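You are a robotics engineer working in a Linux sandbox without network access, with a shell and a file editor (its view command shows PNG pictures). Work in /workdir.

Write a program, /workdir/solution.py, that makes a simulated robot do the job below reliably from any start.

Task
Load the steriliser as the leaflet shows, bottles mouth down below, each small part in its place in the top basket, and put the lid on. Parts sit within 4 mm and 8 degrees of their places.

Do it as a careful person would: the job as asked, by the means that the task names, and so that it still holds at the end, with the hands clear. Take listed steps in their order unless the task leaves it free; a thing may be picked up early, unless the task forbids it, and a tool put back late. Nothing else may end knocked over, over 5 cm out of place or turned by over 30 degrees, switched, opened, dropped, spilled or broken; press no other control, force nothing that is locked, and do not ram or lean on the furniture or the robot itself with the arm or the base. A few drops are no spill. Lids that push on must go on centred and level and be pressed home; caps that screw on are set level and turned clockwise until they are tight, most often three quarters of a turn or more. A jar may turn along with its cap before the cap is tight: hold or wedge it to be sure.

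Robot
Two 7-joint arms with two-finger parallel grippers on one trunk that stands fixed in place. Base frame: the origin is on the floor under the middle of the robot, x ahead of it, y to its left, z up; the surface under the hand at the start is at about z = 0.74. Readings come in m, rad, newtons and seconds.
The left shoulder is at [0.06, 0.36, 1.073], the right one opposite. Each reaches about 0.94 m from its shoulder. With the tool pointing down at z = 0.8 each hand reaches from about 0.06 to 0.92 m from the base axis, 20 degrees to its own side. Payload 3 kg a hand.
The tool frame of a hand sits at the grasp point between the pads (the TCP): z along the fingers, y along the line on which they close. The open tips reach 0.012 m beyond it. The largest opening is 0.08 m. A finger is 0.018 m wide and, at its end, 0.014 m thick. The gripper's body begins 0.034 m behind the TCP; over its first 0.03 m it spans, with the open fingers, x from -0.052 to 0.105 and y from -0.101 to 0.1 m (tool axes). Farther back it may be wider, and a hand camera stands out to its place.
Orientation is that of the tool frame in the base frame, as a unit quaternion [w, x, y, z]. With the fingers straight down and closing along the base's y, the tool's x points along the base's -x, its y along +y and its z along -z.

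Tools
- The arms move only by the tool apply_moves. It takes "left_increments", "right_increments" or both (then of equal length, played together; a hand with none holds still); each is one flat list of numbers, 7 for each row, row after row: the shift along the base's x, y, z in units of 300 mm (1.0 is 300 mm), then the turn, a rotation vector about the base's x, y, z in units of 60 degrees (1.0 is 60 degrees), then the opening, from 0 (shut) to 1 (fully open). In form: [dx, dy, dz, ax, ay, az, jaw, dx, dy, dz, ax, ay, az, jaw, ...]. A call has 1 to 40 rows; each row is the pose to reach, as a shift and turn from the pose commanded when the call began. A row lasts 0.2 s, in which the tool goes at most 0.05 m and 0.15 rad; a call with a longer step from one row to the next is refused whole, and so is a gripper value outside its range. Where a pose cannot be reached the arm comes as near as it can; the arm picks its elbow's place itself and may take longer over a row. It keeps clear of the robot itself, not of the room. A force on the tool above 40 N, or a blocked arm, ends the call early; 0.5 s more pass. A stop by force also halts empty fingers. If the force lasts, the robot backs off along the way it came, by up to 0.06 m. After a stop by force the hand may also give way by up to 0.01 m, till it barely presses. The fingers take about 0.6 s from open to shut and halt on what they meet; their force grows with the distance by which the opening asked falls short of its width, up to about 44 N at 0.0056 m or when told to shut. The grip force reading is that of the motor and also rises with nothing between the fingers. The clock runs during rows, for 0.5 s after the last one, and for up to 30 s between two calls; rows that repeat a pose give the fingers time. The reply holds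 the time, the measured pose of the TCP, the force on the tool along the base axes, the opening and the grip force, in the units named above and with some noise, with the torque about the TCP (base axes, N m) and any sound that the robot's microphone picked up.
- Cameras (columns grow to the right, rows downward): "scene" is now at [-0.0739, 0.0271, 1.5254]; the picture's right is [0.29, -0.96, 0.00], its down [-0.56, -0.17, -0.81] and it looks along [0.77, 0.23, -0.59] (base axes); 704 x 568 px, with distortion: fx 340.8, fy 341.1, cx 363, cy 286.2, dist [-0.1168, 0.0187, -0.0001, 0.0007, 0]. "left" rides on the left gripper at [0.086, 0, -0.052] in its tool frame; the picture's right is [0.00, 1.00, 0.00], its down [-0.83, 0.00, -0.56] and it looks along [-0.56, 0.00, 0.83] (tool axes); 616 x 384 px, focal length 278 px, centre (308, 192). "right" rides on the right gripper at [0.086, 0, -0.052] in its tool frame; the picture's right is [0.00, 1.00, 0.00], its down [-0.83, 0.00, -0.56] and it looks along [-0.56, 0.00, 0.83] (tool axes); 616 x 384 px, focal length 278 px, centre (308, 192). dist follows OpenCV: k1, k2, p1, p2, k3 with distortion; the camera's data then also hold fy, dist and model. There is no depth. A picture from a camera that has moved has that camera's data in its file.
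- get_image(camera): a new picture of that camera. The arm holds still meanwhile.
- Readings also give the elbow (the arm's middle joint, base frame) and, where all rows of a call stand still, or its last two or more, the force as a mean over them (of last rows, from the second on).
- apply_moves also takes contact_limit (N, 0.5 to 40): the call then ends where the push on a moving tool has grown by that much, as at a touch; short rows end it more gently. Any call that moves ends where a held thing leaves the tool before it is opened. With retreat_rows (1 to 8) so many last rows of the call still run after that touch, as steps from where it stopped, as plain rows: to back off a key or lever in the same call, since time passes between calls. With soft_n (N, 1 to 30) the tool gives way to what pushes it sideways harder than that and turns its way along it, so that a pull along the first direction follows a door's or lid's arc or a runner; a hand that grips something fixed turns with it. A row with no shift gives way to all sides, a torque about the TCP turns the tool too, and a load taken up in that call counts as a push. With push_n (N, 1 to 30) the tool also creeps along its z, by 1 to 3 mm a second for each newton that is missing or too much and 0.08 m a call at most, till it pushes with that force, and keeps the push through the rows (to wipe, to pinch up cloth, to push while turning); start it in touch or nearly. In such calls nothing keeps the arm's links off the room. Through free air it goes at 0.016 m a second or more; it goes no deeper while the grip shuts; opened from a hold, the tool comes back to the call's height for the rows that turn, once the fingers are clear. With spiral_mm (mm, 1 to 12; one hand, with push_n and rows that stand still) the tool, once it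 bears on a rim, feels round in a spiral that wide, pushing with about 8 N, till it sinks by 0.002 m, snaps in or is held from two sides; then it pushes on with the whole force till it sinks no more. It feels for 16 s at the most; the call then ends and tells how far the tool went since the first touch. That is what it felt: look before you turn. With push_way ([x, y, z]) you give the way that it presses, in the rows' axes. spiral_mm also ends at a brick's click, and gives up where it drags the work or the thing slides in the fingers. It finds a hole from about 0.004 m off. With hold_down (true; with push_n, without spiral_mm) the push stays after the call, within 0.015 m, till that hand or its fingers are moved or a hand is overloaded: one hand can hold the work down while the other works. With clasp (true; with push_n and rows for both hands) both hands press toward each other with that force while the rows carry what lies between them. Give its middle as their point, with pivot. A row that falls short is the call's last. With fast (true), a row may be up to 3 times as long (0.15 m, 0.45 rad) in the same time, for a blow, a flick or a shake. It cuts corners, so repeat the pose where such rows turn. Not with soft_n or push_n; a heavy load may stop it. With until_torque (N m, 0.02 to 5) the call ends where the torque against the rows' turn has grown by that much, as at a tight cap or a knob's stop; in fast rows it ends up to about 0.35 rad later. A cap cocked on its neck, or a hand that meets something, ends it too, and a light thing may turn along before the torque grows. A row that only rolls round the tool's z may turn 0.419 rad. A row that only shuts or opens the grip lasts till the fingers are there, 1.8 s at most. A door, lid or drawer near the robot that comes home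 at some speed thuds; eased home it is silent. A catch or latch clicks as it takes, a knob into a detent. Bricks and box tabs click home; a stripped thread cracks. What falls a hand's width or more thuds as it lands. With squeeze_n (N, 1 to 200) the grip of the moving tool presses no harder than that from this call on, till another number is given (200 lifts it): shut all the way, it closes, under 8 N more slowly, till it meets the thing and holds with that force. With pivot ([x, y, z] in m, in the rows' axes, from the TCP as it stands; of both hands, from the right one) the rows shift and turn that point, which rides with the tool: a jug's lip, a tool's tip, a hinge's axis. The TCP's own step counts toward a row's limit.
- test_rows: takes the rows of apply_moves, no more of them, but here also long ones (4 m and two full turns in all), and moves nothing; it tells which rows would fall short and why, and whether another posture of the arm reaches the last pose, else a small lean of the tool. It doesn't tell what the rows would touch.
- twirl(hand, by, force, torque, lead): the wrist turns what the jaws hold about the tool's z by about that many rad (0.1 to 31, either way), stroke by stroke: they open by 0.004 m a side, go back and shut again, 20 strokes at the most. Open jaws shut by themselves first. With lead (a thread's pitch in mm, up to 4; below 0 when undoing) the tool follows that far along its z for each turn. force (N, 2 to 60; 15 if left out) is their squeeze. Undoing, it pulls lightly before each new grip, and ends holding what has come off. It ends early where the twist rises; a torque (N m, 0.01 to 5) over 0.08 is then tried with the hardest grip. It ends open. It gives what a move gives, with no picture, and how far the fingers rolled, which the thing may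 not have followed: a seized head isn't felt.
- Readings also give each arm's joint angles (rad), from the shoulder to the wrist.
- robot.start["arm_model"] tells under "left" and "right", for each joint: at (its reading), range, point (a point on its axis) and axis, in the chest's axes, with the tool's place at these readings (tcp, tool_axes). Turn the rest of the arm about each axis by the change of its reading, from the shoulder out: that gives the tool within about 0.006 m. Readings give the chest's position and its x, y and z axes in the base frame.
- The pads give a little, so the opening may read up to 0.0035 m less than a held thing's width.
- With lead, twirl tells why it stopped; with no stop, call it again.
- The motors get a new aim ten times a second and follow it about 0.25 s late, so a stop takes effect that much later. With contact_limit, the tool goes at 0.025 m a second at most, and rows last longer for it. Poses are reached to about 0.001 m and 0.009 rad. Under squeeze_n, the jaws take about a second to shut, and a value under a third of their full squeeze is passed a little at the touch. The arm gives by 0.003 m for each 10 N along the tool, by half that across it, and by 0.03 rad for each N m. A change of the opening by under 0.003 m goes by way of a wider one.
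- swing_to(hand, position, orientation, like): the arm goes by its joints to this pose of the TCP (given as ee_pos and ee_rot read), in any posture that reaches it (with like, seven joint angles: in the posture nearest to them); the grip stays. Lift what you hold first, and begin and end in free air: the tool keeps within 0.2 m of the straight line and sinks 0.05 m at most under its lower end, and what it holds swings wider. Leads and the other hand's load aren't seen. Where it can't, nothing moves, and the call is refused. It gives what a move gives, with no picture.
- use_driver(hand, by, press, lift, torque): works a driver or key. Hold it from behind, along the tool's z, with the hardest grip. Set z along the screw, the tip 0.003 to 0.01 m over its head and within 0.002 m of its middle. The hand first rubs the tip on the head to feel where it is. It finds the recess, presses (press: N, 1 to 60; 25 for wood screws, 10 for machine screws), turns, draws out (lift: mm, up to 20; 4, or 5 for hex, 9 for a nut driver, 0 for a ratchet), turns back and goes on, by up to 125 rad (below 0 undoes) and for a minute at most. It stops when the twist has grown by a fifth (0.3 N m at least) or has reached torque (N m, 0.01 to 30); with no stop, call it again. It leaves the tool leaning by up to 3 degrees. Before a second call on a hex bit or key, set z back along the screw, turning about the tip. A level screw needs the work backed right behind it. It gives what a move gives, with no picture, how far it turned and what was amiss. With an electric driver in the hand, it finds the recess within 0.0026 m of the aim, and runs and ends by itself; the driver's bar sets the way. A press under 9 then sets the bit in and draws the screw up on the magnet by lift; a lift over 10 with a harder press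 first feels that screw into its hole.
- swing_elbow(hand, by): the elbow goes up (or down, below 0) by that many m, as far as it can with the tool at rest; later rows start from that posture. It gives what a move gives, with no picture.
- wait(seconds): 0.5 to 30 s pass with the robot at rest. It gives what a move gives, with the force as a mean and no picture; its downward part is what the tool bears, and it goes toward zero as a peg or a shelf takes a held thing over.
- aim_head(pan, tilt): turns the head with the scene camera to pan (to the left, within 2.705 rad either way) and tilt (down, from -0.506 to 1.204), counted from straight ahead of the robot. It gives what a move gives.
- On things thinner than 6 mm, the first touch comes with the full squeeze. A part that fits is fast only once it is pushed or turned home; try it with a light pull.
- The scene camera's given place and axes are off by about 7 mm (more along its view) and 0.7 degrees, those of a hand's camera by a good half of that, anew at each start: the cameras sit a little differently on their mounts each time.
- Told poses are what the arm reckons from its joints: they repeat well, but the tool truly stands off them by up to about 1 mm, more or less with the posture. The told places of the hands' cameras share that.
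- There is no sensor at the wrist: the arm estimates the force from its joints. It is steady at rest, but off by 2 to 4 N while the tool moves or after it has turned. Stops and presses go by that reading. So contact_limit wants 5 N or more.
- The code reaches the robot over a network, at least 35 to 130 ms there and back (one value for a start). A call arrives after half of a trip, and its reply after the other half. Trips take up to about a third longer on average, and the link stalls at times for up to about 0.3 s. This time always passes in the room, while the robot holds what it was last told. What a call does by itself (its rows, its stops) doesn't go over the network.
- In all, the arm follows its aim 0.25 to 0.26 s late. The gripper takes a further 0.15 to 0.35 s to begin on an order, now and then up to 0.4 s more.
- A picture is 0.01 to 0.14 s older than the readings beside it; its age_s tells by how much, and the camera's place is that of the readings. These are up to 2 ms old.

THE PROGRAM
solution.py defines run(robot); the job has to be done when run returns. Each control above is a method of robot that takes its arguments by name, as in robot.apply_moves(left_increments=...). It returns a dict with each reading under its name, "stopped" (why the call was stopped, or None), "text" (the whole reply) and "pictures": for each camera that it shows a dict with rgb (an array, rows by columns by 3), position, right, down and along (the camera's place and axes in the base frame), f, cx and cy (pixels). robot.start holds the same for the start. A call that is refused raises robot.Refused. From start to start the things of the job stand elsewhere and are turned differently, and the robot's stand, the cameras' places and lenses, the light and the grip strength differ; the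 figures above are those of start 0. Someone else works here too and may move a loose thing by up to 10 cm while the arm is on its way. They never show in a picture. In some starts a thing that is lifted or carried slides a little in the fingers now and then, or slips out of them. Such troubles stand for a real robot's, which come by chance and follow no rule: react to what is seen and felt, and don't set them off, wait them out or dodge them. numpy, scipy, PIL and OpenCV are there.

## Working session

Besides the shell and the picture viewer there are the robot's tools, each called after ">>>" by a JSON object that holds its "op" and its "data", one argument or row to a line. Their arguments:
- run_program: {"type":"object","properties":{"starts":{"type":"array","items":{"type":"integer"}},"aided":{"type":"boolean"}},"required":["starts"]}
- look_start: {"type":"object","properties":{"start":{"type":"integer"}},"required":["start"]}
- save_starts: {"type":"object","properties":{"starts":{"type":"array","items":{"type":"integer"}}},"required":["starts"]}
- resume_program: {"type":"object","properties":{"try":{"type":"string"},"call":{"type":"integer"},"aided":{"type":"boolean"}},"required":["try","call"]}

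Start 0 reads:
time_s: 0.0
left_ee_pos: [0.4842, 0.2396, 1.075]
left_ee_rot: [0.001, -0.001, 1.0, -0.001]
left_wrist_force: [0.0, 0.0, 0.0]
left_wrist_torque: [0.0, 0.0, 0.0]
left_grip_width: 0.0799
left_grip_force: 0.0
left_joint angles: [0.136, -0.326, 0.133, 2.407, 0.049, 1.056, 0.237]
left_elbow: [0.0349, 0.3519, 1.399]
right_ee_pos: [0.5713, -0.2113, 1.0718]
right_ee_rot: [0.0, 0.0, 1.0, 0.0]
right_wrist_force: [0.0, 0.0, 0.0]
right_wrist_torque: [0.0, 0.0, 0.0]
right_grip_width: 0.0799
right_grip_force: 0.0
right_joint angles: [0.188, -0.045, 0.093, 2.121, 0.005, 1.066, 0.279]
right_elbow: [0.125, -0.34, 1.392]
chest position: [-0.0001, 0.0001, 1.0728]
chest axes: [[1.0, 0.0004, 0.0], [-0.0004, 1.0, 0.0], [0.0, 0.0, 1.0]]
head pan, tilt: [0.293, 0.63]
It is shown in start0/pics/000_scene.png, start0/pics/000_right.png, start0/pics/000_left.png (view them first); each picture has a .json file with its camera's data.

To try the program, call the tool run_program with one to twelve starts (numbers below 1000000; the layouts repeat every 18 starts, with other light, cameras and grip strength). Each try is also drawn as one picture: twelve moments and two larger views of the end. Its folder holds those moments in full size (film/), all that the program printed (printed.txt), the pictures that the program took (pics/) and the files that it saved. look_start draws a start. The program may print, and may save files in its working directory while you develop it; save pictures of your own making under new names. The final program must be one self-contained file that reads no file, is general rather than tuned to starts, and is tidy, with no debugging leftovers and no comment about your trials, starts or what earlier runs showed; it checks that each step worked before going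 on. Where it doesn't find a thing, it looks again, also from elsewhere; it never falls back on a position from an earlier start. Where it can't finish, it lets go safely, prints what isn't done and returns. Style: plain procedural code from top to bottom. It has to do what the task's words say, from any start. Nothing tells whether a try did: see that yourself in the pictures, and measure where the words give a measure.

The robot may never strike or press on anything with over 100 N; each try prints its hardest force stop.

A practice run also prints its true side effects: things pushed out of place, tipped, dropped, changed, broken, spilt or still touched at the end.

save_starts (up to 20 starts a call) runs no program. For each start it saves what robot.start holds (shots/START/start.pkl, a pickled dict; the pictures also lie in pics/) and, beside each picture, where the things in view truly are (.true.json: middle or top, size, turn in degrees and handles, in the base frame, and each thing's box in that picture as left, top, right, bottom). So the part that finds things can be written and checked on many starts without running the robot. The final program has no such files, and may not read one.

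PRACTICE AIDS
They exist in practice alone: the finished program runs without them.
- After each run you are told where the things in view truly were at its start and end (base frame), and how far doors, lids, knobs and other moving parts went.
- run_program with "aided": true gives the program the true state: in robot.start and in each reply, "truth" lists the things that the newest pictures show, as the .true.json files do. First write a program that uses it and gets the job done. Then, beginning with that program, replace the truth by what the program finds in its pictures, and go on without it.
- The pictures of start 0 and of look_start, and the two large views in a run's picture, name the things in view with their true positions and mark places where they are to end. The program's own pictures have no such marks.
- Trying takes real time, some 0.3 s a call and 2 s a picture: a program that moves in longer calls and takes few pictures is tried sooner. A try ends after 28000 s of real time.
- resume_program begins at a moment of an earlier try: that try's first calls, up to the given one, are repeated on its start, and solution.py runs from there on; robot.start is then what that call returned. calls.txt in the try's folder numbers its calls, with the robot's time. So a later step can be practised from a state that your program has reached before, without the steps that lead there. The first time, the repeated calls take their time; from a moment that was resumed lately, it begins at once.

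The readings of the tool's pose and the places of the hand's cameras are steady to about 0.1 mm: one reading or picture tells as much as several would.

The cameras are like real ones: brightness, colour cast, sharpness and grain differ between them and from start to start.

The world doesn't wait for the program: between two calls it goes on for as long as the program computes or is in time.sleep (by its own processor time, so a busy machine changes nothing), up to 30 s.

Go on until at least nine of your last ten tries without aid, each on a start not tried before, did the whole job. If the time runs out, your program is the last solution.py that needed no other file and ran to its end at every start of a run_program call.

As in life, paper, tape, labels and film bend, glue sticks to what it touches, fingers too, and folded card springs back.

```bash
cd /workdir; ls -laR . | head -50; cat start0/pics/*.json; nproc; free -g; python3 -c "import cv2, scipy, numpy; print(cv2.__version__, scipy.__version__, numpy.__version__)"; pip list 2>/dev/null
```

```text
.:
total 16
drwxr-xr-x  4 agent agent 4096 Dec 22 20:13 .
drwxr-xr-x 22 root  root  4096 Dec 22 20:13 ..
drwxr-xr-x  2 agent agent 4096 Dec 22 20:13 pics
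drwxr-xr-x  3 agent agent 4096 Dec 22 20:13 start0

./pics:
total 8
drwxr-xr-x 2 agent agent 4096 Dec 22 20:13 .
drwxr-xr-x 4 agent agent 4096 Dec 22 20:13 ..

./start0:
total 12
drwxr-xr-x 3 agent agent 4096 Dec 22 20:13 .
drwxr-xr-x 4 agent agent 4096 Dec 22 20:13 ..
drwxr-xr-x 2 agent agent 4096 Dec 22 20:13 pics

./start0/pics:
total 1300
drwxr-xr-x 2 agent agent   4096 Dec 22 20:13 .
drwxr-xr-x 3 agent agent   4096 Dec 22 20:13 ..
-rw-r--r-- 1 agent agent    197 Jan  1  1970 000_left.json
-rw-r--r-- 1 agent agent 344202 Jan  1  1970 000_left.png
-rw-r--r-- 1 agent agent    196 Jan  1  1970 000_right.json
-rw-r--r-- 1 agent agent 340170 Jan  1  1970 000_right.png
-rw-r--r-- 1 agent agent    277 Jan  1  1970 000_scene.json
-rw-r--r-- 1 agent agent 615428 Jan  1  1970 000_scene.png
{"position": [0.3983, 0.2386, 1.1267], "right": [-0.0012, 1.0, -0.0022], "down": [0.8263, 0.0022, 0.5633], "along": [0.5633, -0.0011, -0.8263], "f": 277.5, "cx": 308.0, "cy": 192.0, "age_s": 0.095}{"position": [0.4847, -0.2116, 1.1237], "right": [-0.0009, 1.0, -0.0011], "down": [0.8272, 0.0014, 0.562], "along": [0.562, -0.0004, -0.8272], "f": 277.5, "cx": 308.0, "cy": 192.0, "age_s": 0.097}{"position": [-0.0739, 0.0271, 1.5254], "right": [0.2894, -0.9572, 0.0], "down": [-0.5634, -0.1703, -0.8085], "along": [0.7739, 0.234, -0.5886], "f": 340.8, "cx": 363.0, "cy": 286.2, "fy": 341.1, "dist": [-0.1168, 0.0187, -0.0001, 0.0007, 0], "model": "radial", "age_s": 0.077}2
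               total        used        free      shared  buff/cache   available
Mem:               3           0           3           0           0           3
Swap:              0           0           0
4.12.0 1.16.1 2.3.5
```

View /workdir/start0/pics/000_scene.png

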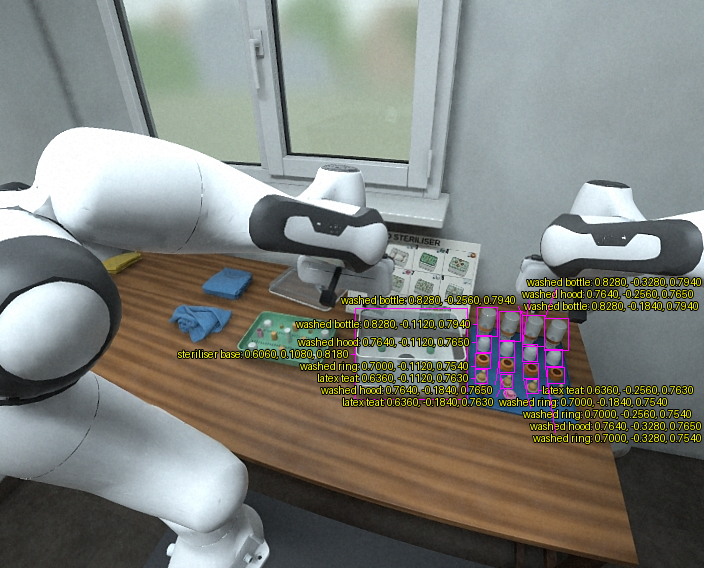

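View /workdir/start0/pics/000_left.png

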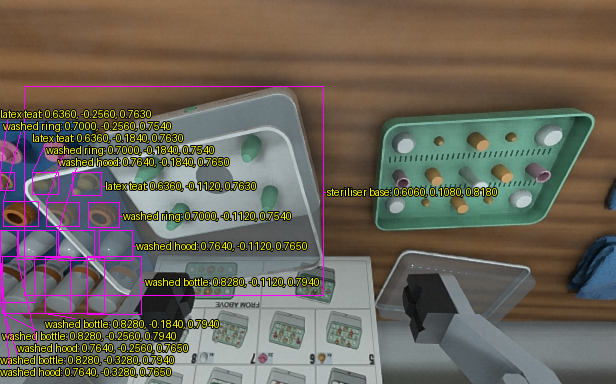

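View /workdir/start0/pics/000_right.png

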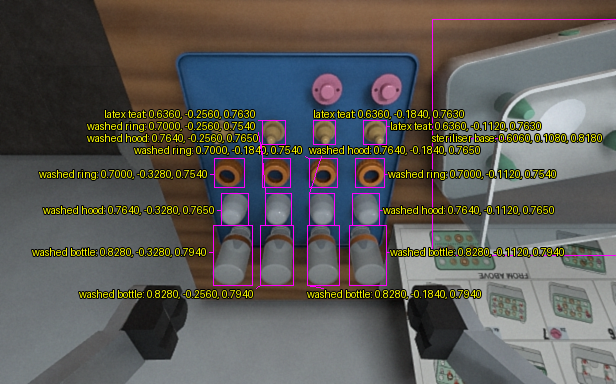

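>>> {"op": "save_starts", "data": {
  "starts": [0,1,2,3,4,5,6,7,8,9,10,11,12,13,14,15,16,17]
}}

```text
shots/0: start.pkl, pics/000_scene.true.json, pics/000_right.true.json, pics/000_left.true.json
shots/1: start.pkl, pics/000_scene.true.json, pics/000_right.true.json, pics/000_left.true.json
shots/2: start.pkl, pics/000_scene.true.json, pics/000_right.true.json, pics/000_left.true.json
shots/3: start.pkl, pics/000_scene.true.json, pics/000_right.true.json, pics/000_left.true.json
shots/4: start.pkl, pics/000_scene.true.json, pics/000_right.true.json, pics/000_left.true.json
shots/5: start.pkl, pics/000_scene.true.json, pics/000_right.true.json, pics/000_left.true.json
shots/6: start.pkl, pics/000_scene.true.json, pics/000_right.true.json, pics/000_left.true.json
shots/7: start.pkl, pics/000_scene.true.json, pics/000_right.true.json, pics/000_left.true.json
shots/8: start.pkl, pics/000_scene.true.json, pics/000_right.true.json, pics/000_left.true.json
shots/9: start.pkl, pics/000_scene.true.json, pics/000_right.true.json, pics/000_left.true.json
shots/10: start.pkl, pics/000_scene.true.json, pics/000_right.true.json, pics/000_left.true.json
shots/11: start.pkl, pics/000_scene.true.json, pics/000_right.true.json, pics/000_left.true.json
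shots/12: start.pkl, pics/000_scene.true.json, pics/000_right.true.json, pics/000_left.true.json
shots/13: start.pkl, pics/000_scene.true.json, pics/000_right.true.json, pics/000_left.true.json
shots/14: start.pkl, pics/000_scene.true.json, pics/000_right.true.json, pics/000_left.true.json
shots/15: start.pkl, pics/000_scene.true.json, pics/000_right.true.json, pics/000_left.true.json
shots/16: start.pkl, pics/000_scene.true.json, pics/000_right.true.json, pics/000_left.true.json
shots/17: start.pkl, pics/000_scene.true.json, pics/000_right.true.json, pics/000_left.true.json
```

```bash
cd /workdir; ls shots/0 shots/0/pics; cat shots/0/pics/000_scene.true.json | head -c 6000; echo; python3 -c "
import pickle
s=pickle.load(open('shots/0/start.pkl','rb'))
for k,v in s.items():
    if k=='pictures':
        for c,p in v.items(): print(c,{a:(b if a!='rgb' else b.shape) for a,b in p.items()})
    else: print(k,':',v)
"
```

```text
shots/0:
pics
start.pkl

shots/0/pics:
000_left.json
000_left.png
000_left.true.json
000_right.json
000_right.png
000_right.true.json
000_scene.json
000_scene.png
000_scene.true.json
{"time_s": 0.0, "things": [{"name": "steriliser base", "centre": [0.606, 0.108, 0.818], "size": [0.28, 0.19, 0.156], "yaw": -77.0, "tilt": 0, "foot_top_z": [0.74, 0.896], "box": [355, 308, 467, 399]}, {"name": "washed bottle", "centre": [0.828, -0.112, 0.794], "size": [0.048, 0.048, 0.1], "yaw": -90.0, "tilt": 0, "foot_top_z": [0.744, 0.844], "box": [477, 307, 497, 336]}, {"name": "washed hood", "centre": [0.764, -0.112, 0.765], "size": [0.042, 0.042, 0.043], "yaw": -90.0, "tilt": 0, "foot_top_z": [0.744, 0.787], "box": [476, 335, 491, 352]}, {"name": "washed ring", "centre": [0.7, -0.112, 0.754], "size": [0.042, 0.042, 0.02], "yaw": -90.0, "tilt": 0, "foot_top_z": [0.744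, 0.764], "box": [475, 353, 490, 368]}, {"name": "latex teat", "centre": [0.636, -0.112, 0.763], "size": [0.032, 0.03, 0.038], "yaw": -90.0, "tilt": 0, "foot_top_z": [0.744, 0.782], "box": [475, 369, 487, 383]}, {"name": "washed bottle", "centre": [0.828, -0.184, 0.794], "size": [0.048, 0.048, 0.1], "yaw": -90.0, "tilt": 0, "foot_top_z": [0.744, 0.844], "box": [499, 311, 520, 341]}, {"name": "washed hood", "centre": [0.764, -0.184, 0.765], "size": [0.042, 0.042, 0.043], "yaw": -90.0, "tilt": 0, "foot_top_z": [0.744, 0.787], "box": [499, 340, 514, 357]}, {"name": "washed ring", "centre": [0.7, -0.184, 0.754], "size": [0.042, 0.042, 0.02], "yaw": -90.0, "tilt": 0, "foot_top_z": [0.744, 0.764], "box": [499, 357, 514, 372]}, {"name": "latex teat", "centre": [0.636, -0.184, 0.763], "size": [0.032, 0.03, 0.038], "yaw": -90.0, "tilt": 0, "foot_top_z": [0.744, 0.782], "box": [500, 374, 512, 388]}, {"name": "washed bottle", "centre": [0.828, -0.256, 0.794], "size": [0.048, 0.048, 0.1], "yaw": -90.0, "tilt": 0, "foot_top_z": [0.744, 0.844], "box": [522, 315, 544, 346]}, {"name": "washed hood", "centre": [0.764, -0.256, 0.765], "size": [0.042, 0.042, 0.043], "yaw": -90.0, "tilt": 0, "foot_top_z": [0.744, 0.787], "box": [522, 344, 537, 361]}, {"name": "washed ring", "centre": [0.7, -0.256, 0.754], "size": [0.042, 0.042, 0.02], "yaw": -90.0, "tilt": 0, "foot_top_z": [0.744, 0.764], "box": [523, 363, 538, 378]}, {"name": "latex teat", "centre": [0.636, -0.256, 0.763], "size": [0.032, 0.03, 0.038], "yaw": -90.0, "tilt": 0, "foot_top_z": [0.744, 0.782], "box": [526, 379, 538, 393]}, {"name": "washed bottle", "centre": [0.828, -0.328, 0.794], "size": [0.048, 0.048, 0.1], "yaw": -90.0, "tilt": 0, "foot_top_z": [0.744, 0.844], "box": [544, 318, 568, 350]}, {"name": "washed hood", "centre":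 [0.764, -0.328, 0.765], "size": [0.042, 0.042, 0.043], "yaw": -90.0, "tilt": 0, "foot_top_z": [0.744, 0.787], "box": [545, 349, 562, 366]}, {"name": "washed ring", "centre": [0.7, -0.328, 0.754], "size": [0.042, 0.042, 0.02], "yaw": -90.0, "tilt": 0, "foot_top_z": [0.744, 0.764], "box": [547, 367, 564, 383]}]}
stopped : None
text : time_s: 0.0
left_ee_pos: [0.4842, 0.2396, 1.075]
left_ee_rot: [0.001, -0.001, 1.0, -0.001]
left_wrist_force: [0.0, 0.0, 0.0]
left_wrist_torque: [0.0, 0.0, 0.0]
left_grip_width: 0.0799
left_grip_force: 0.0
left_joint angles: [0.136, -0.326, 0.133, 2.407, 0.049, 1.056, 0.237]
left_elbow: [0.0349, 0.3519, 1.399]
right_ee_pos: [0.5713, -0.2113, 1.0718]
right_ee_rot: [0.0, 0.0, 1.0, 0.0]
right_wrist_force: [0.0, 0.0, 0.0]
right_wrist_torque: [0.0, 0.0, 0.0]
right_grip_width: 0.0799
right_grip_force: 0.0
right_joint angles: [0.188, -0.045, 0.093, 2.121, 0.005, 1.066, 0.279]
right_elbow: [0.125, -0.34, 1.392]
chest position: [-0.0001, 0.0001, 1.0728]
chest axes: [[1.0, 0.0004, 0.0], [-0.0004, 1.0, 0.0], [0.0, 0.0, 1.0]]
head pan, tilt: [0.293, 0.63]
time_s : 0.0
left_ee_pos : [0.4842, 0.2396, 1.075]
left_ee_rot : [0.001, -0.001, 1.0, -0.001]
left_wrist_force : [0.0, 0.0, 0.0]
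left_wrist_torque : [0.0, 0.0, 0.0]
left_grip_width : 0.0799
left_grip_force : 0.0
left_joint angles : [0.136, -0.326, 0.133, 2.407, 0.049, 1.056, 0.237]
left_elbow : [0.0349, 0.3519, 1.399]
right_ee_pos : [0.5713, -0.2113, 1.0718]
right_ee_rot : [0.0, 0.0, 1.0, 0.0]
right_wrist_force : [0.0, 0.0, 0.0]
right_wrist_torque : [0.0, 0.0, 0.0]
right_grip_width : 0.0799
right_grip_force : 0.0
right_joint angles : [0.188, -0.045, 0.093, 2.121, 0.005, 1.066, 0.279]
right_elbow : [0.125, -0.34, 1.392]
chest position : [-0.0001, 0.0001, 1.0728]
chest axes : [[1.0, 0.0004, 0.0], [-0.0004, 1.0, 0.0], [0.0, 0.0, 1.0]]
head pan, tilt : [0.293, 0.63]
scene {'position': array([-0.0739,  0.0271,  1.5254]), 'right': array([ 0.2894, -0.9572,  0.    ]), 'down': array([-0.5634, -0.1703, -0.8085]), 'along': array([ 0.7739,  0.234 , -0.5886]), 'f': 340.8, 'cx': 363.0, 'cy': 286.2, 'fy': 341.1, 'dist': array([-1.168e-01,  1.870e-02, -1.000e-04,  7.000e-04,  0.000e+00]), 'model': 'radial', 'age_s': 0.077, 'rgb': (568, 704, 3)}
right {'position': array([ 0.4847, -0.2116,  1.1237]), 'right': array([-9.0e-04,  1.0e+00, -1.1e-03]), 'down': array([0.8272, 0.0014, 0.562 ]), 'along': array([ 5.620e-01, -4.000e-04, -8.272e-01]), 'f': 277.5, 'cx': 308.0, 'cy': 192.0, 'age_s': 0.097, 'rgb': (384, 616, 3)}
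left {'position': array([0.3983, 0.2386, 1.1267]), 'right': array([-0.0012,  1.    , -0.0022]), 'down': array([0.8263, 0.0022, 0.5633]), 'along': array([ 0.5633, -0.0011, -0.8263]), 'f': 277.5, 'cx': 308.0, 'cy': 192.0, 'age_s': 0.095, 'rgb': (384, 616, 3)}
arm_model : {'left': {'at': [0.13666, -0.32568, 0.13177, 2.40751, 0.04922, 1.05645, 0.23789], 'range': [[-2.86234, 2.86234], [-1.72788, 1.72788], [-2.86234, 2.86234], [0.10472, 3.03687], [-2.86234, 2.86234], [-0.57596, 3.12414], [-3.64774, 2.07694]], 'point': [[0.06, 0.36, 0.0], [0.06, 0.36, 0.0], [-0.0402, 0.3738, 0.2994], [0.0351, 0.3525, 0.3256], [0.3986, 0.2603, 0.2088], [0.3986, 0.2603, 0.2088], [0.4843, 0.2395, 0.1019]], 'axis': [[0.0, 0.0, -1.0], [0.1362, 0.9907, 0.0], [0.317, -0.0436, -0.9474], [0.2583, 0.9651, 0.042], [-0.8467, 0.2052, 0.491], [0.2352, 0.972, -0.0008], [-0.001, 0.001, 1.0]], 'slides': [False, False, False, False, False, False, False], 'tcp': [0.4844, 0.2394, 0.0019], 'tool_axes': [[-1.0, -0.0005, -0.001], [-0.0005, 1.0, -0.001], [0.001, -0.001, -1.0]]}, 'right': {'at': [0.1885, -0.0452, 0.09303, 2.12092, 0.00471, 1.06605, 0.27908], 'range': [[-2.86234, 2.86234], [-1.72788, 1.72788], [-2.86234, 2.86234], [0.10472, 3.03687], [-2.86234, 2.86234], [-0.57596, 3.12414], [-3.64774, 2.07694]], 'point': [[0.06, -0.36, 0.0], [0.06, -0.36, 0.0], [0.046, -0.3627, 0.3157], [0.1251, -0.3398, 0.3194], [0.4865, -0.2358, 0.2058], [0.4865, -0.2358, 0.2058], [0.571, -0.2116, 0.0988]], 'axis': [[0.0, 0.0, 1.0], [-0.1874, 0.9823, 0.0], [-0.0444, -0.0085, 0.999], [-0.2777, 0.9607, -0.0042], [0.8413, 0.2411, -0.4839], [-0.2756, 0.9613, -0.0001], [-0.0002, -0.0002, -1.0]], 'slides': [False, False, False, False, False, False, False], 'tcp': [0.571, -0.2116, -0.0012], 'tool_axes': [[-1.0, -0.0001, 0.0002], [-0.0001, 1.0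, -0.0002], [-0.0002, -0.0002, -1.0]]}}
```

```bash
cd /workdir; python3 -c "
import json,glob
for s in range(18):
    T={}
    for c in ['scene','left','right']:
        d=json.load(open(f'shots/{s}/pics/000_{c}.true.json'))
        L=d if isinstance(d,list) else d.get('things',d)
        for t in L:
            key=(t['name'],tuple(t.get('middle',t.get('top',[]))))
            T[key]=t
    print('---',s)
    for k,t in sorted(T.items()):
        print('  ',{a:b for a,b in t.items() if a!='box'})
" | head -120
```

```text
--- 0
   {'name': 'latex teat', 'centre': [0.636, -0.256, 0.763], 'size': [0.032, 0.03, 0.038], 'yaw': -90.0, 'tilt': 0, 'foot_top_z': [0.744, 0.782]}
   {'name': 'steriliser base', 'centre': [0.606, 0.108, 0.818], 'size': [0.28, 0.19, 0.156], 'yaw': -77.0, 'tilt': 0, 'foot_top_z': [0.74, 0.896]}
   {'name': 'washed bottle', 'centre': [0.828, -0.328, 0.794], 'size': [0.048, 0.048, 0.1], 'yaw': -90.0, 'tilt': 0, 'foot_top_z': [0.744, 0.844]}
   {'name': 'washed hood', 'centre': [0.764, -0.328, 0.765], 'size': [0.042, 0.042, 0.043], 'yaw': -90.0, 'tilt': 0, 'foot_top_z': [0.744, 0.787]}
   {'name': 'washed ring', 'centre': [0.7, -0.328, 0.754], 'size': [0.042, 0.042, 0.02], 'yaw': -90.0, 'tilt': 0, 'foot_top_z': [0.744, 0.764]}
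--- 1
   {'name': 'latex teat', 'centre': [0.669, -0.306, 0.763], 'size': [0.032, 0.03, 0.038], 'yaw': -90.0, 'tilt': 0, 'foot_top_z': [0.744, 0.782]}
   {'name': 'steriliser base', 'centre': [0.689, 0.071, 0.818], 'size': [0.28, 0.19, 0.156], 'yaw': -89.0, 'tilt': 0, 'foot_top_z': [0.74, 0.896]}
   {'name': 'washed bottle', 'centre': [0.861, -0.378, 0.794], 'size': [0.048, 0.048, 0.1], 'yaw': -90.0, 'tilt': 0, 'foot_top_z': [0.744, 0.844]}
   {'name': 'washed hood', 'centre': [0.797, -0.378, 0.765], 'size': [0.042, 0.042, 0.043], 'yaw': -90.0, 'tilt': 0, 'foot_top_z': [0.744, 0.787]}
   {'name': 'washed ring', 'centre': [0.733, -0.378, 0.754], 'size': [0.042, 0.042, 0.02], 'yaw': -90.0, 'tilt': 0, 'foot_top_z': [0.744, 0.764]}
--- 2
   {'name': 'latex teat', 'centre': [0.666, -0.302, 0.763], 'size': [0.032, 0.03, 0.038], 'yaw': -90.0, 'tilt': 0, 'foot_top_z': [0.744, 0.782]}
   {'name': 'steriliser base', 'centre': [0.68, 0.123, 0.818], 'size': [0.28, 0.19, 0.156], 'yaw': -107.0, 'tilt': 0, 'foot_top_z': [0.74, 0.896]}
   {'name': 'washed bottle', 'centre': [0.858, -0.373, 0.794], 'size': [0.048, 0.048, 0.1], 'yaw': -90.0, 'tilt': 0, 'foot_top_z': [0.744, 0.844]}
   {'name': 'washed hood', 'centre': [0.794, -0.374, 0.765], 'size': [0.042, 0.042, 0.043], 'yaw': -90.0, 'tilt': 0, 'foot_top_z': [0.744, 0.787]}
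   {'name': 'washed ring', 'centre': [0.73, -0.374, 0.754], 'size': [0.042, 0.042, 0.02], 'yaw': -90.0, 'tilt': 0, 'foot_top_z': [0.744, 0.764]}
--- 3
   {'name': 'latex teat', 'centre': [0.636, -0.356, 0.763], 'size': [0.032, 0.03, 0.038], 'yaw': -90.0, 'tilt': 0, 'foot_top_z': [0.744, 0.782]}
   {'name': 'steriliser base', 'centre': [0.617, 0.031, 0.818], 'size': [0.28, 0.19, 0.156], 'yaw': -87.0, 'tilt': 0, 'foot_top_z': [0.74, 0.896]}
   {'name': 'washed bottle', 'centre': [0.828, -0.428, 0.794], 'size': [0.048, 0.048, 0.1], 'yaw': -90.0, 'tilt': 0, 'foot_top_z': [0.744, 0.844]}
   {'name': 'washed hood', 'centre': [0.764, -0.428, 0.765], 'size': [0.042, 0.042, 0.043], 'yaw': -90.0, 'tilt': 0, 'foot_top_z': [0.744, 0.787]}
   {'name': 'washed ring', 'centre': [0.7, -0.428, 0.754], 'size': [0.042, 0.042, 0.02], 'yaw': -90.0, 'tilt': 0, 'foot_top_z': [0.744, 0.764]}
--- 4
   {'name': 'latex teat', 'centre': [0.636, -0.356, 0.763], 'size': [0.032, 0.03, 0.038], 'yaw': -90.0, 'tilt': 0, 'foot_top_z': [0.744, 0.782]}
   {'name': 'steriliser base', 'centre': [0.634, 0.019, 0.818], 'size': [0.28, 0.19, 0.156], 'yaw': -107.0, 'tilt': 0, 'foot_top_z': [0.74, 0.896]}
   {'name': 'washed bottle', 'centre': [0.828, -0.428, 0.794], 'size': [0.048, 0.048, 0.1], 'yaw': -90.0, 'tilt': 0, 'foot_top_z': [0.744, 0.844]}
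   {'name': 'washed hood', 'centre': [0.764, -0.428, 0.765], 'size': [0.042, 0.042, 0.043], 'yaw': -90.0, 'tilt': 0, 'foot_top_z': [0.744, 0.787]}
   {'name': 'washed ring', 'centre': [0.7, -0.428, 0.754], 'size': [0.042, 0.042, 0.02], 'yaw': -90.0, 'tilt': 0, 'foot_top_z': [0.744, 0.764]}
--- 5
   {'name': 'latex teat', 'centre': [0.663, -0.302, 0.763], 'size': [0.032, 0.03, 0.038], 'yaw': -91.0, 'tilt': 0, 'foot_top_z': [0.744, 0.782]}
   {'name': 'steriliser base', 'centre': [0.661, 0.076, 0.818], 'size': [0.28, 0.19, 0.156], 'yaw': -99.0, 'tilt': 0, 'foot_top_z': [0.74, 0.896]}
   {'name': 'washed bottle', 'centre': [0.854, -0.378, 0.794], 'size': [0.048, 0.048, 0.1], 'yaw': -91.0, 'tilt': 0, 'foot_top_z': [0.744, 0.844]}
   {'name': 'washed hood', 'centre': [0.79, -0.376, 0.765], 'size': [0.042, 0.042, 0.043], 'yaw': -91.0, 'tilt': 0, 'foot_top_z': [0.744, 0.787]}
   {'name': 'washed ring', 'centre': [0.726, -0.375, 0.754], 'size': [0.042, 0.042, 0.02], 'yaw': -91.0, 'tilt': 0, 'foot_top_z': [0.744, 0.764]}
--- 6
   {'name': 'latex teat', 'centre': [0.672, -0.306, 0.763], 'size': [0.032, 0.03, 0.038], 'yaw': -90.0, 'tilt': 0, 'foot_top_z': [0.744, 0.782]}
   {'name': 'steriliser base', 'centre': [0.656, 0.088, 0.818], 'size': [0.28, 0.19, 0.156], 'yaw': -85.0, 'tilt': 0, 'foot_top_z': [0.74, 0.896]}
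   {'name': 'washed bottle', 'centre': [0.864, -0.378, 0.794], 'size': [0.048, 0.048, 0.1], 'yaw': -90.0, 'tilt': 0, 'foot_top_z': [0.744, 0.844]}
   {'name': 'washed hood', 'centre': [0.8, -0.378, 0.765], 'size': [0.042, 0.042, 0.043], 'yaw': -90.0, 'tilt': 0, 'foot_top_z': [0.744, 0.787]}
   {'name': 'washed ring', 'centre': [0.736, -0.378, 0.754], 'size': [0.042, 0.042, 0.02], 'yaw': -90.0, 'tilt': 0, 'foot_top_z': [0.744, 0.764]}
--- 7
   {'name': 'latex teat', 'centre': [0.64, -0.355, 0.763], 'size': [0.032, 0.03, 0.038], 'yaw': -89.0, 'tilt': 0, 'foot_top_z': [0.744, 0.782]}
   {'name': 'steriliser base', 'centre': [0.612, 0.062, 0.818], 'size': [0.28, 0.19, 0.156], 'yaw': -106.0, 'tilt': 0, 'foot_top_z': [0.74, 0.896]}
   {'name': 'washed bottle', 'centre': [0.833, -0.424, 0.794], 'size': [0.048, 0.048, 0.1], 'yaw': -89.0, 'tilt': 0, 'foot_top_z': [0.744, 0.844]}
   {'name': 'washed hood', 'centre': [0.769, -0.425, 0.765], 'size': [0.042, 0.042, 0.043], 'yaw': -89.0, 'tilt': 0, 'foot_top_z': [0.744, 0.787]}
   {'name': 'washed ring', 'centre': [0.705, -0.426, 0.754], 'size': [0.042, 0.042, 0.02], 'yaw': -89.0, 'tilt': 0, 'foot_top_z': [0.744, 0.764]}
--- 8
   {'name': 'latex teat', 'centre': [0.636, -0.356, 0.763], 'size': [0.032, 0.03, 0.038], 'yaw': -90.0, 'tilt': 0, 'foot_top_z': [0.744, 0.782]}
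   {'name': 'steriliser base', 'centre': [0.627, 0.048, 0.818], 'size': [0.28, 0.19, 0.156], 'yaw': -111.0, 'tilt': 0, 'foot_top_z': [0.74, 0.896]}
   {'name': 'washed bottle', 'centre': [0.828, -0.428, 0.794], 'size': [0.048, 0.048, 0.1], 'yaw': -90.0, 'tilt': 0, 'foot_top_z': [0.744, 0.844]}
   {'name': 'washed hood', 'centre': [0.764, -0.428, 0.765], 'size': [0.042, 0.042, 0.043], 'yaw': -90.0, 'tilt': 0, 'foot_top_z': [0.744, 0.787]}
   {'name': 'washed ring', 'centre': [0.7, -0.428, 0.754], 'size': [0.042, 0.042, 0.02], 'yaw': -90.0, 'tilt': 0, 'foot_top_z': [0.744, 0.764]}
--- 9
   {'name': 'latex teat', 'centre': [0.636, -0.356, 0.763], 'size': [0.032, 0.03, 0.038], 'yaw': -90.0, 'tilt': 0, 'foot_top_z': [0.744, 0.782]}
   {'name': 'steriliser base', 'centre': [0.634, 0.096, 0.818], 'size': [0.28, 0.19, 0.156], 'yaw': -83.0, 'tilt': 0, 'foot_top_z': [0.74, 0.896]}
   {'name': 'washed bottle', 'centre': [0.828, -0.428, 0.794], 'size': [0.048, 0.048, 0.1], 'yaw': -90.0, 'tilt': 0, 'foot_top_z': [0.744, 0.844]}
   {'name': 'washed hood', 'centre': [0.764, -0.428, 0.765], 'size': [0.042, 0.042, 0.043], 'yaw': -90.0, 'tilt': 0, 'foot_top_z': [0.744, 0.787]}
   {'name': 'washed ring', 'centre': [0.7, -0.428, 0.754], 'size': [0.042, 0.042, 0.02], 'yaw': -90.0, 'tilt': 0, 'foot_top_z': [0.744, 0.764]}
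--- 10
   {'name': 'latex teat', 'centre': [0.672, -0.307, 0.763], 'size': [0.032, 0.03, 0.038], 'yaw': -89.0, 'tilt': 0, 'foot_top_z': [0.744, 0.782]}
   {'name': 'steriliser base', 'centre': [0.654, 0.097, 0.818], 'size': [0.28, 0.19, 0.156], 'yaw': -100.0, 'tilt': 0, 'foot_top_z': [0.74, 0.896]}
   {'name': 'washed bottle', 'centre': [0.866, -0.375, 0.794], 'size': [0.048, 0.048, 0.1], 'yaw': -89.0, 'tilt': 0, 'foot_top_z': [0.744, 0.844]}
   {'name': 'washed hood', 'centre': [0.802, -0.377, 0.765], 'size': [0.042, 0.042, 0.043], 'yaw': -89.0, 'tilt': 0, 'foot_top_z': [0.744, 0.787]}
   {'name': 'washed ring', 'centre': [0.738, -0.378, 0.754], 'size': [0.042, 0.042, 0.02], 'yaw': -89.0, 'tilt': 0, 'foot_top_z': [0.744, 0.764]}
--- 11
   {'name': 'latex teat', 'centre': [0.666, -0.305, 0.763], 'size': [0.032, 0.03, 0.038], 'yaw': -90.0, 'tilt': 0, 'foot_top_z': [0.744, 0.782]}
   {'name': 'steriliser base', 'centre': [0.663, 0.122, 0.818], 'size': [0.28, 0.19, 0.156], 'yaw': -107.0, 'tilt': 0, 'foot_top_z': [0.74, 0.896]}
   {'name': 'washed bottle', 'centre': [0.857, -0.378, 0.794], 'size': [0.048, 0.048, 0.1], 'yaw': -90.0, 'tilt': 0, 'foot_top_z': [0.744, 0.844]}
   {'name': 'washed hood', 'centre': [0.793, -0.378, 0.765], 'size': [0.042, 0.042, 0.043], 'yaw': -90.0, 'tilt': 0, 'foot_top_z': [0.744, 0.787]}
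   {'name': 'washed ring', 'centre': [0.729, -0.377, 0.754], 'size': [0.042, 0.042, 0.02], 'yaw': -90.0, 'tilt': 0, 'foot_top_z': [0.744, 0.764]}
--- 12
   {'name': 'latex teat', 'centre': [0.636, -0.356, 0.763], 'size': [0.032, 0.03, 0.038], 'yaw': -90.0, 'tilt': 0, 'foot_top_z': [0.744, 0.782]}
   {'name': 'steriliser base', 'centre': [0.635, 0.092, 0.818], 'size': [0.28, 0.19, 0.156], 'yaw': -84.0, 'tilt': 0, 'foot_top_z': [0.74, 0.896]}
   {'name': 'washed bottle', 'centre': [0.828, -0.428, 0.794], 'size': [0.048, 0.048, 0.1], 'yaw': -90.0, 'tilt': 0, 'foot_top_z': [0.744, 0.844]}
   {'name': 'washed hood', 'centre': [0.764, -0.428, 0.765], 'size': [0.042, 0.042, 0.043], 'yaw': -90.0, 'tilt': 0, 'foot_top_z': [0.744, 0.787]}
   {'name': 'washed ring', 'centre': [0.7, -0.428, 0.754], 'size': [0.042, 0.042, 0.02], 'yaw': -90.0, 'tilt': 0, 'foot_top_z': [0.744, 0.764]}
--- 13
   {'name': 'latex teat', 'centre': [0.673, -0.306, 0.763], 'size': [0.032, 0.03, 0.038], 'yaw': -89.0, 'tilt': 0, 'foot_top_z': [0.744, 0.782]}
   {'name': 'steriliser base', 'centre': [0.651, 0.1, 0.818], 'size': [0.28, 0.19, 0.156], 'yaw': -112.0, 'tilt': 0, 'foot_top_z': [0.74, 0.896]}
   {'name': 'washed bottle', 'centre': [0.866, -0.375, 0.794], 'size': [0.048, 0.048, 0.1], 'yaw': -89.0, 'tilt': 0, 'foot_top_z': [0.744, 0.844]}
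   {'name': 'washed hood', 'centre': [0.802, -0.376, 0.765], 'size': [0.042, 0.042, 0.043], 'yaw': -89.0, 'tilt': 0, 'foot_top_z': [0.744, 0.787]}
   {'name': 'washed ring', 'centre': [0.738, -0.377, 0.754], 'size': [0.042, 0.042, 0.02], 'yaw': -89.0, 'tilt': 0, 'foot_top_z': [0.744, 0.764]}
--- 14
   {'name': 'latex teat', 'centre': [0.636, -0.356, 0.763], 'size': [0.032, 0.03, 0.038], 'yaw': -90.0, 'tilt': 0, 'foot_top_z': [0.744, 0.782]}
   {'name': 'steriliser base', 'centre': [0.636, 0.029, 0.818], 'size': [0.28, 0.19, 0.156], 'yaw': -73.0, 'tilt': 0, 'foot_top_z': [0.74, 0.896]}
   {'name': 'washed bottle', 'centre': [0.828, -0.428, 0.794], 'size': [0.048, 0.048, 0.1], 'yaw': -90.0, 'tilt': 0, 'foot_top_z': [0.744, 0.844]}
   {'name': 'washed hood', 'centre': [0.764, -0.428, 0.765], 'size': [0.042, 0.042, 0.043], 'yaw': -90.0, 'tilt': 0, 'foot_top_z': [0.744, 0.787]}
   {'name': 'washed ring', 'centre': [0.7, -0.428, 0.754], 'size': [0.042, 0.042, 0.02], 'yaw': -90.0, 'tilt': 0, 'foot_top_z': [0.744, 0.764]}
--- 15
   {'name': 'latex teat', 'centre': [0.636, -0.456, 0.763], 'size': [0.032, 0.03, 0.038], 'yaw': -90.0, 'tilt': 0, 'foot_top_z': [0.744, 0.782]}
   {'name': 'steriliser base', 'centre': [0.618, -0.076, 0.818], 'size': [0.28, 0.19, 0.156], 'yaw': -80.0, 'tilt': 0, 'foot_top_z': [0.74, 0.896]}
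   {'name': 'washed bottle', 'centre': [0.828, -0.528, 0.794], 'size': [0.048, 0.048, 0.1], 'yaw': -90.0, 'tilt': 0, 'foot_top_z': [0.744, 0.844]}
   {'name': 'washed hood', 'centre': [0.764, -0.528, 0.765], 'size': [0.042, 0.042, 0.043], 'yaw': -90.0, 'tilt': 0, 'foot_top_z': [0.744, 0.787]}
   {'name': 'washed ring', 'centre': [0.7, -0.528, 0.754], 'size': [0.042, 0.042, 0.02], 'yaw': -90.0, 'tilt': 0, 'foot_top_z': [0.744, 0.764]}
--- 16
   {'name': 'latex teat', 'centre': [0.636, -0.356, 0.763], 'size': [0.032, 0.03, 0.038], 'yaw': -90.0, 'tilt': 0, 'foot_top_z': [0.744, 0.782]}
   {'name': 'steriliser base', 'centre': [0.614, 0.018, 0.818], 'size': [0.28, 0.19, 0.156], 'yaw': -85.0, 'tilt': 0, 'foot_top_z': [0.74, 0.896]}
   {'name': 'washed bottle', 'centre': [0.828, -0.428, 0.794], 'size': [0.048, 0.048, 0.1], 'yaw': -90.0, 'tilt': 0, 'foot_top_z': [0.744, 0.844]}
   {'name': 'washed hood', 'centre': [0.764, -0.428, 0.765], 'size': [0.042, 0.042, 0.043], 'yaw': -90.0, 'tilt': 0, 'foot_top_z': [0.744, 0.787]}
   {'name': 'washed ring', 'centre': [0.7, -0.428, 0.754], 'size': [0.042, 0.042, 0.02], 'yaw': -90.0, 'tilt': 0, 'foot_top_z': [0.744, 0.764]}
--- 17
   {'name': 'latex teat', 'centre': [0.674, -0.403, 0.763], 'size': [0.032, 0.03, 0.038], 'yaw': -89.0, 'tilt': 0, 'foot_top_z': [0.744, 0.782]}
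   {'name': 'steriliser base', 'centre': [0.684, 0.027, 0.818], 'size': [0.28, 0.19, 0.156], 'yaw': -82.0, 'tilt': 0, 'foot_top_z': [0.74, 0.896]}
   {'name': 'washed bottle', 'centre': [0.868, -0.471, 0.794], 'size': [0.048, 0.048, 0.1], 'yaw': -89.0, 'tilt': 0, 'foot_top_z': [0.744, 0.844]}
   {'name': 'washed hood', 'centre': [0.804, -0.472, 0.765], 'size': [0.042, 0.042, 0.043], 'yaw': -89.0, 'tilt': 0, 'foot_top_z': [0.744, 0.787]}
   {'name': 'washed ring', 'centre': [0.74, -0.474, 0.754], 'size': [0.042, 0.042, 0.02], 'yaw': -89.0, 'tilt': 0, 'foot_top_z': [0.744, 0.764]}
```

```bash
cd /workdir; python3 -c "
import json,glob,pickle,collections
for s in range(18):
    T={}
    for c in ['scene','left','right']:
        d=json.load(open(f'shots/{s}/pics/000_{c}.true.json'))
        for t in d['things']:
            T[(t['name'],tuple(t['centre']))]=t
    st=pickle.load(open(f'shots/{s}/start.pkl','rb'))
    print('---',s,dict(collections.Counter(k[0] for k in T)),st['left_ee_pos'],st['right_ee_pos'],st['head pan, tilt'],st['chest position'])
"
python3 -c "
from PIL import Image
for cam in ['scene','left','right']:
    ims=[Image.open(f'shots/{s}/pics/000_{cam}.png') for s in range(18)]
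    w,h=ims[0].size
    for k in range(3):
        M=Image.new('RGB',(w*3,h*2))
        for i in range(6): M.paste(ims[k*6+i].resize((w,h)),((i%3)*w,(i//3)*h))
        M.save(f'pics/m_{cam}_{k}.png')
    print([i.size for i in ims])
"
```

```text
--- 0 {'steriliser base': 1, 'washed bottle': 4, 'washed hood': 4, 'washed ring': 4, 'latex teat': 3} [0.4842, 0.2396, 1.075] [0.5713, -0.2113, 1.0718] [0.293, 0.63] [-0.0001, 0.0001, 1.0728]
[(704, 568), (704, 568), (704, 568), (704, 568), (704, 568), (704, 568), (704, 568), (704, 568), (704, 568), (704, 568), (704, 568), (704, 568), (704, 568), (704, 568), (704, 568), (704, 568), (704, 568), (704, 568)]
[(616, 384), (616, 384), (616, 384), (616, 384), (616, 384), (616, 384), (616, 384), (616, 384), (616, 384), (616, 384), (616, 384), (616, 384), (616, 384), (616, 384), (616, 384), (616, 384), (616, 384), (616, 384)]
[(616, 384), (616, 384), (616, 384), (616, 384), (616, 384), (616, 384), (616, 384), (616, 384), (616, 384), (616, 384), (616, 384), (616, 384), (616, 384), (616, 384), (616, 384), (616, 384), (616, 384), (616, 384)]Traceback (most recent call last):
  File "<string>", line 10, in <module>
    print('---',s,dict(collections.Counter(k[0] for k in T)),st['left_ee_pos'],st['right_ee_pos'],st['head pan, tilt'],st['chest position'])
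                                                                                                  ~~^^^^^^^^^^^^^^^^^^
KeyError: 'head pan, tilt'
```

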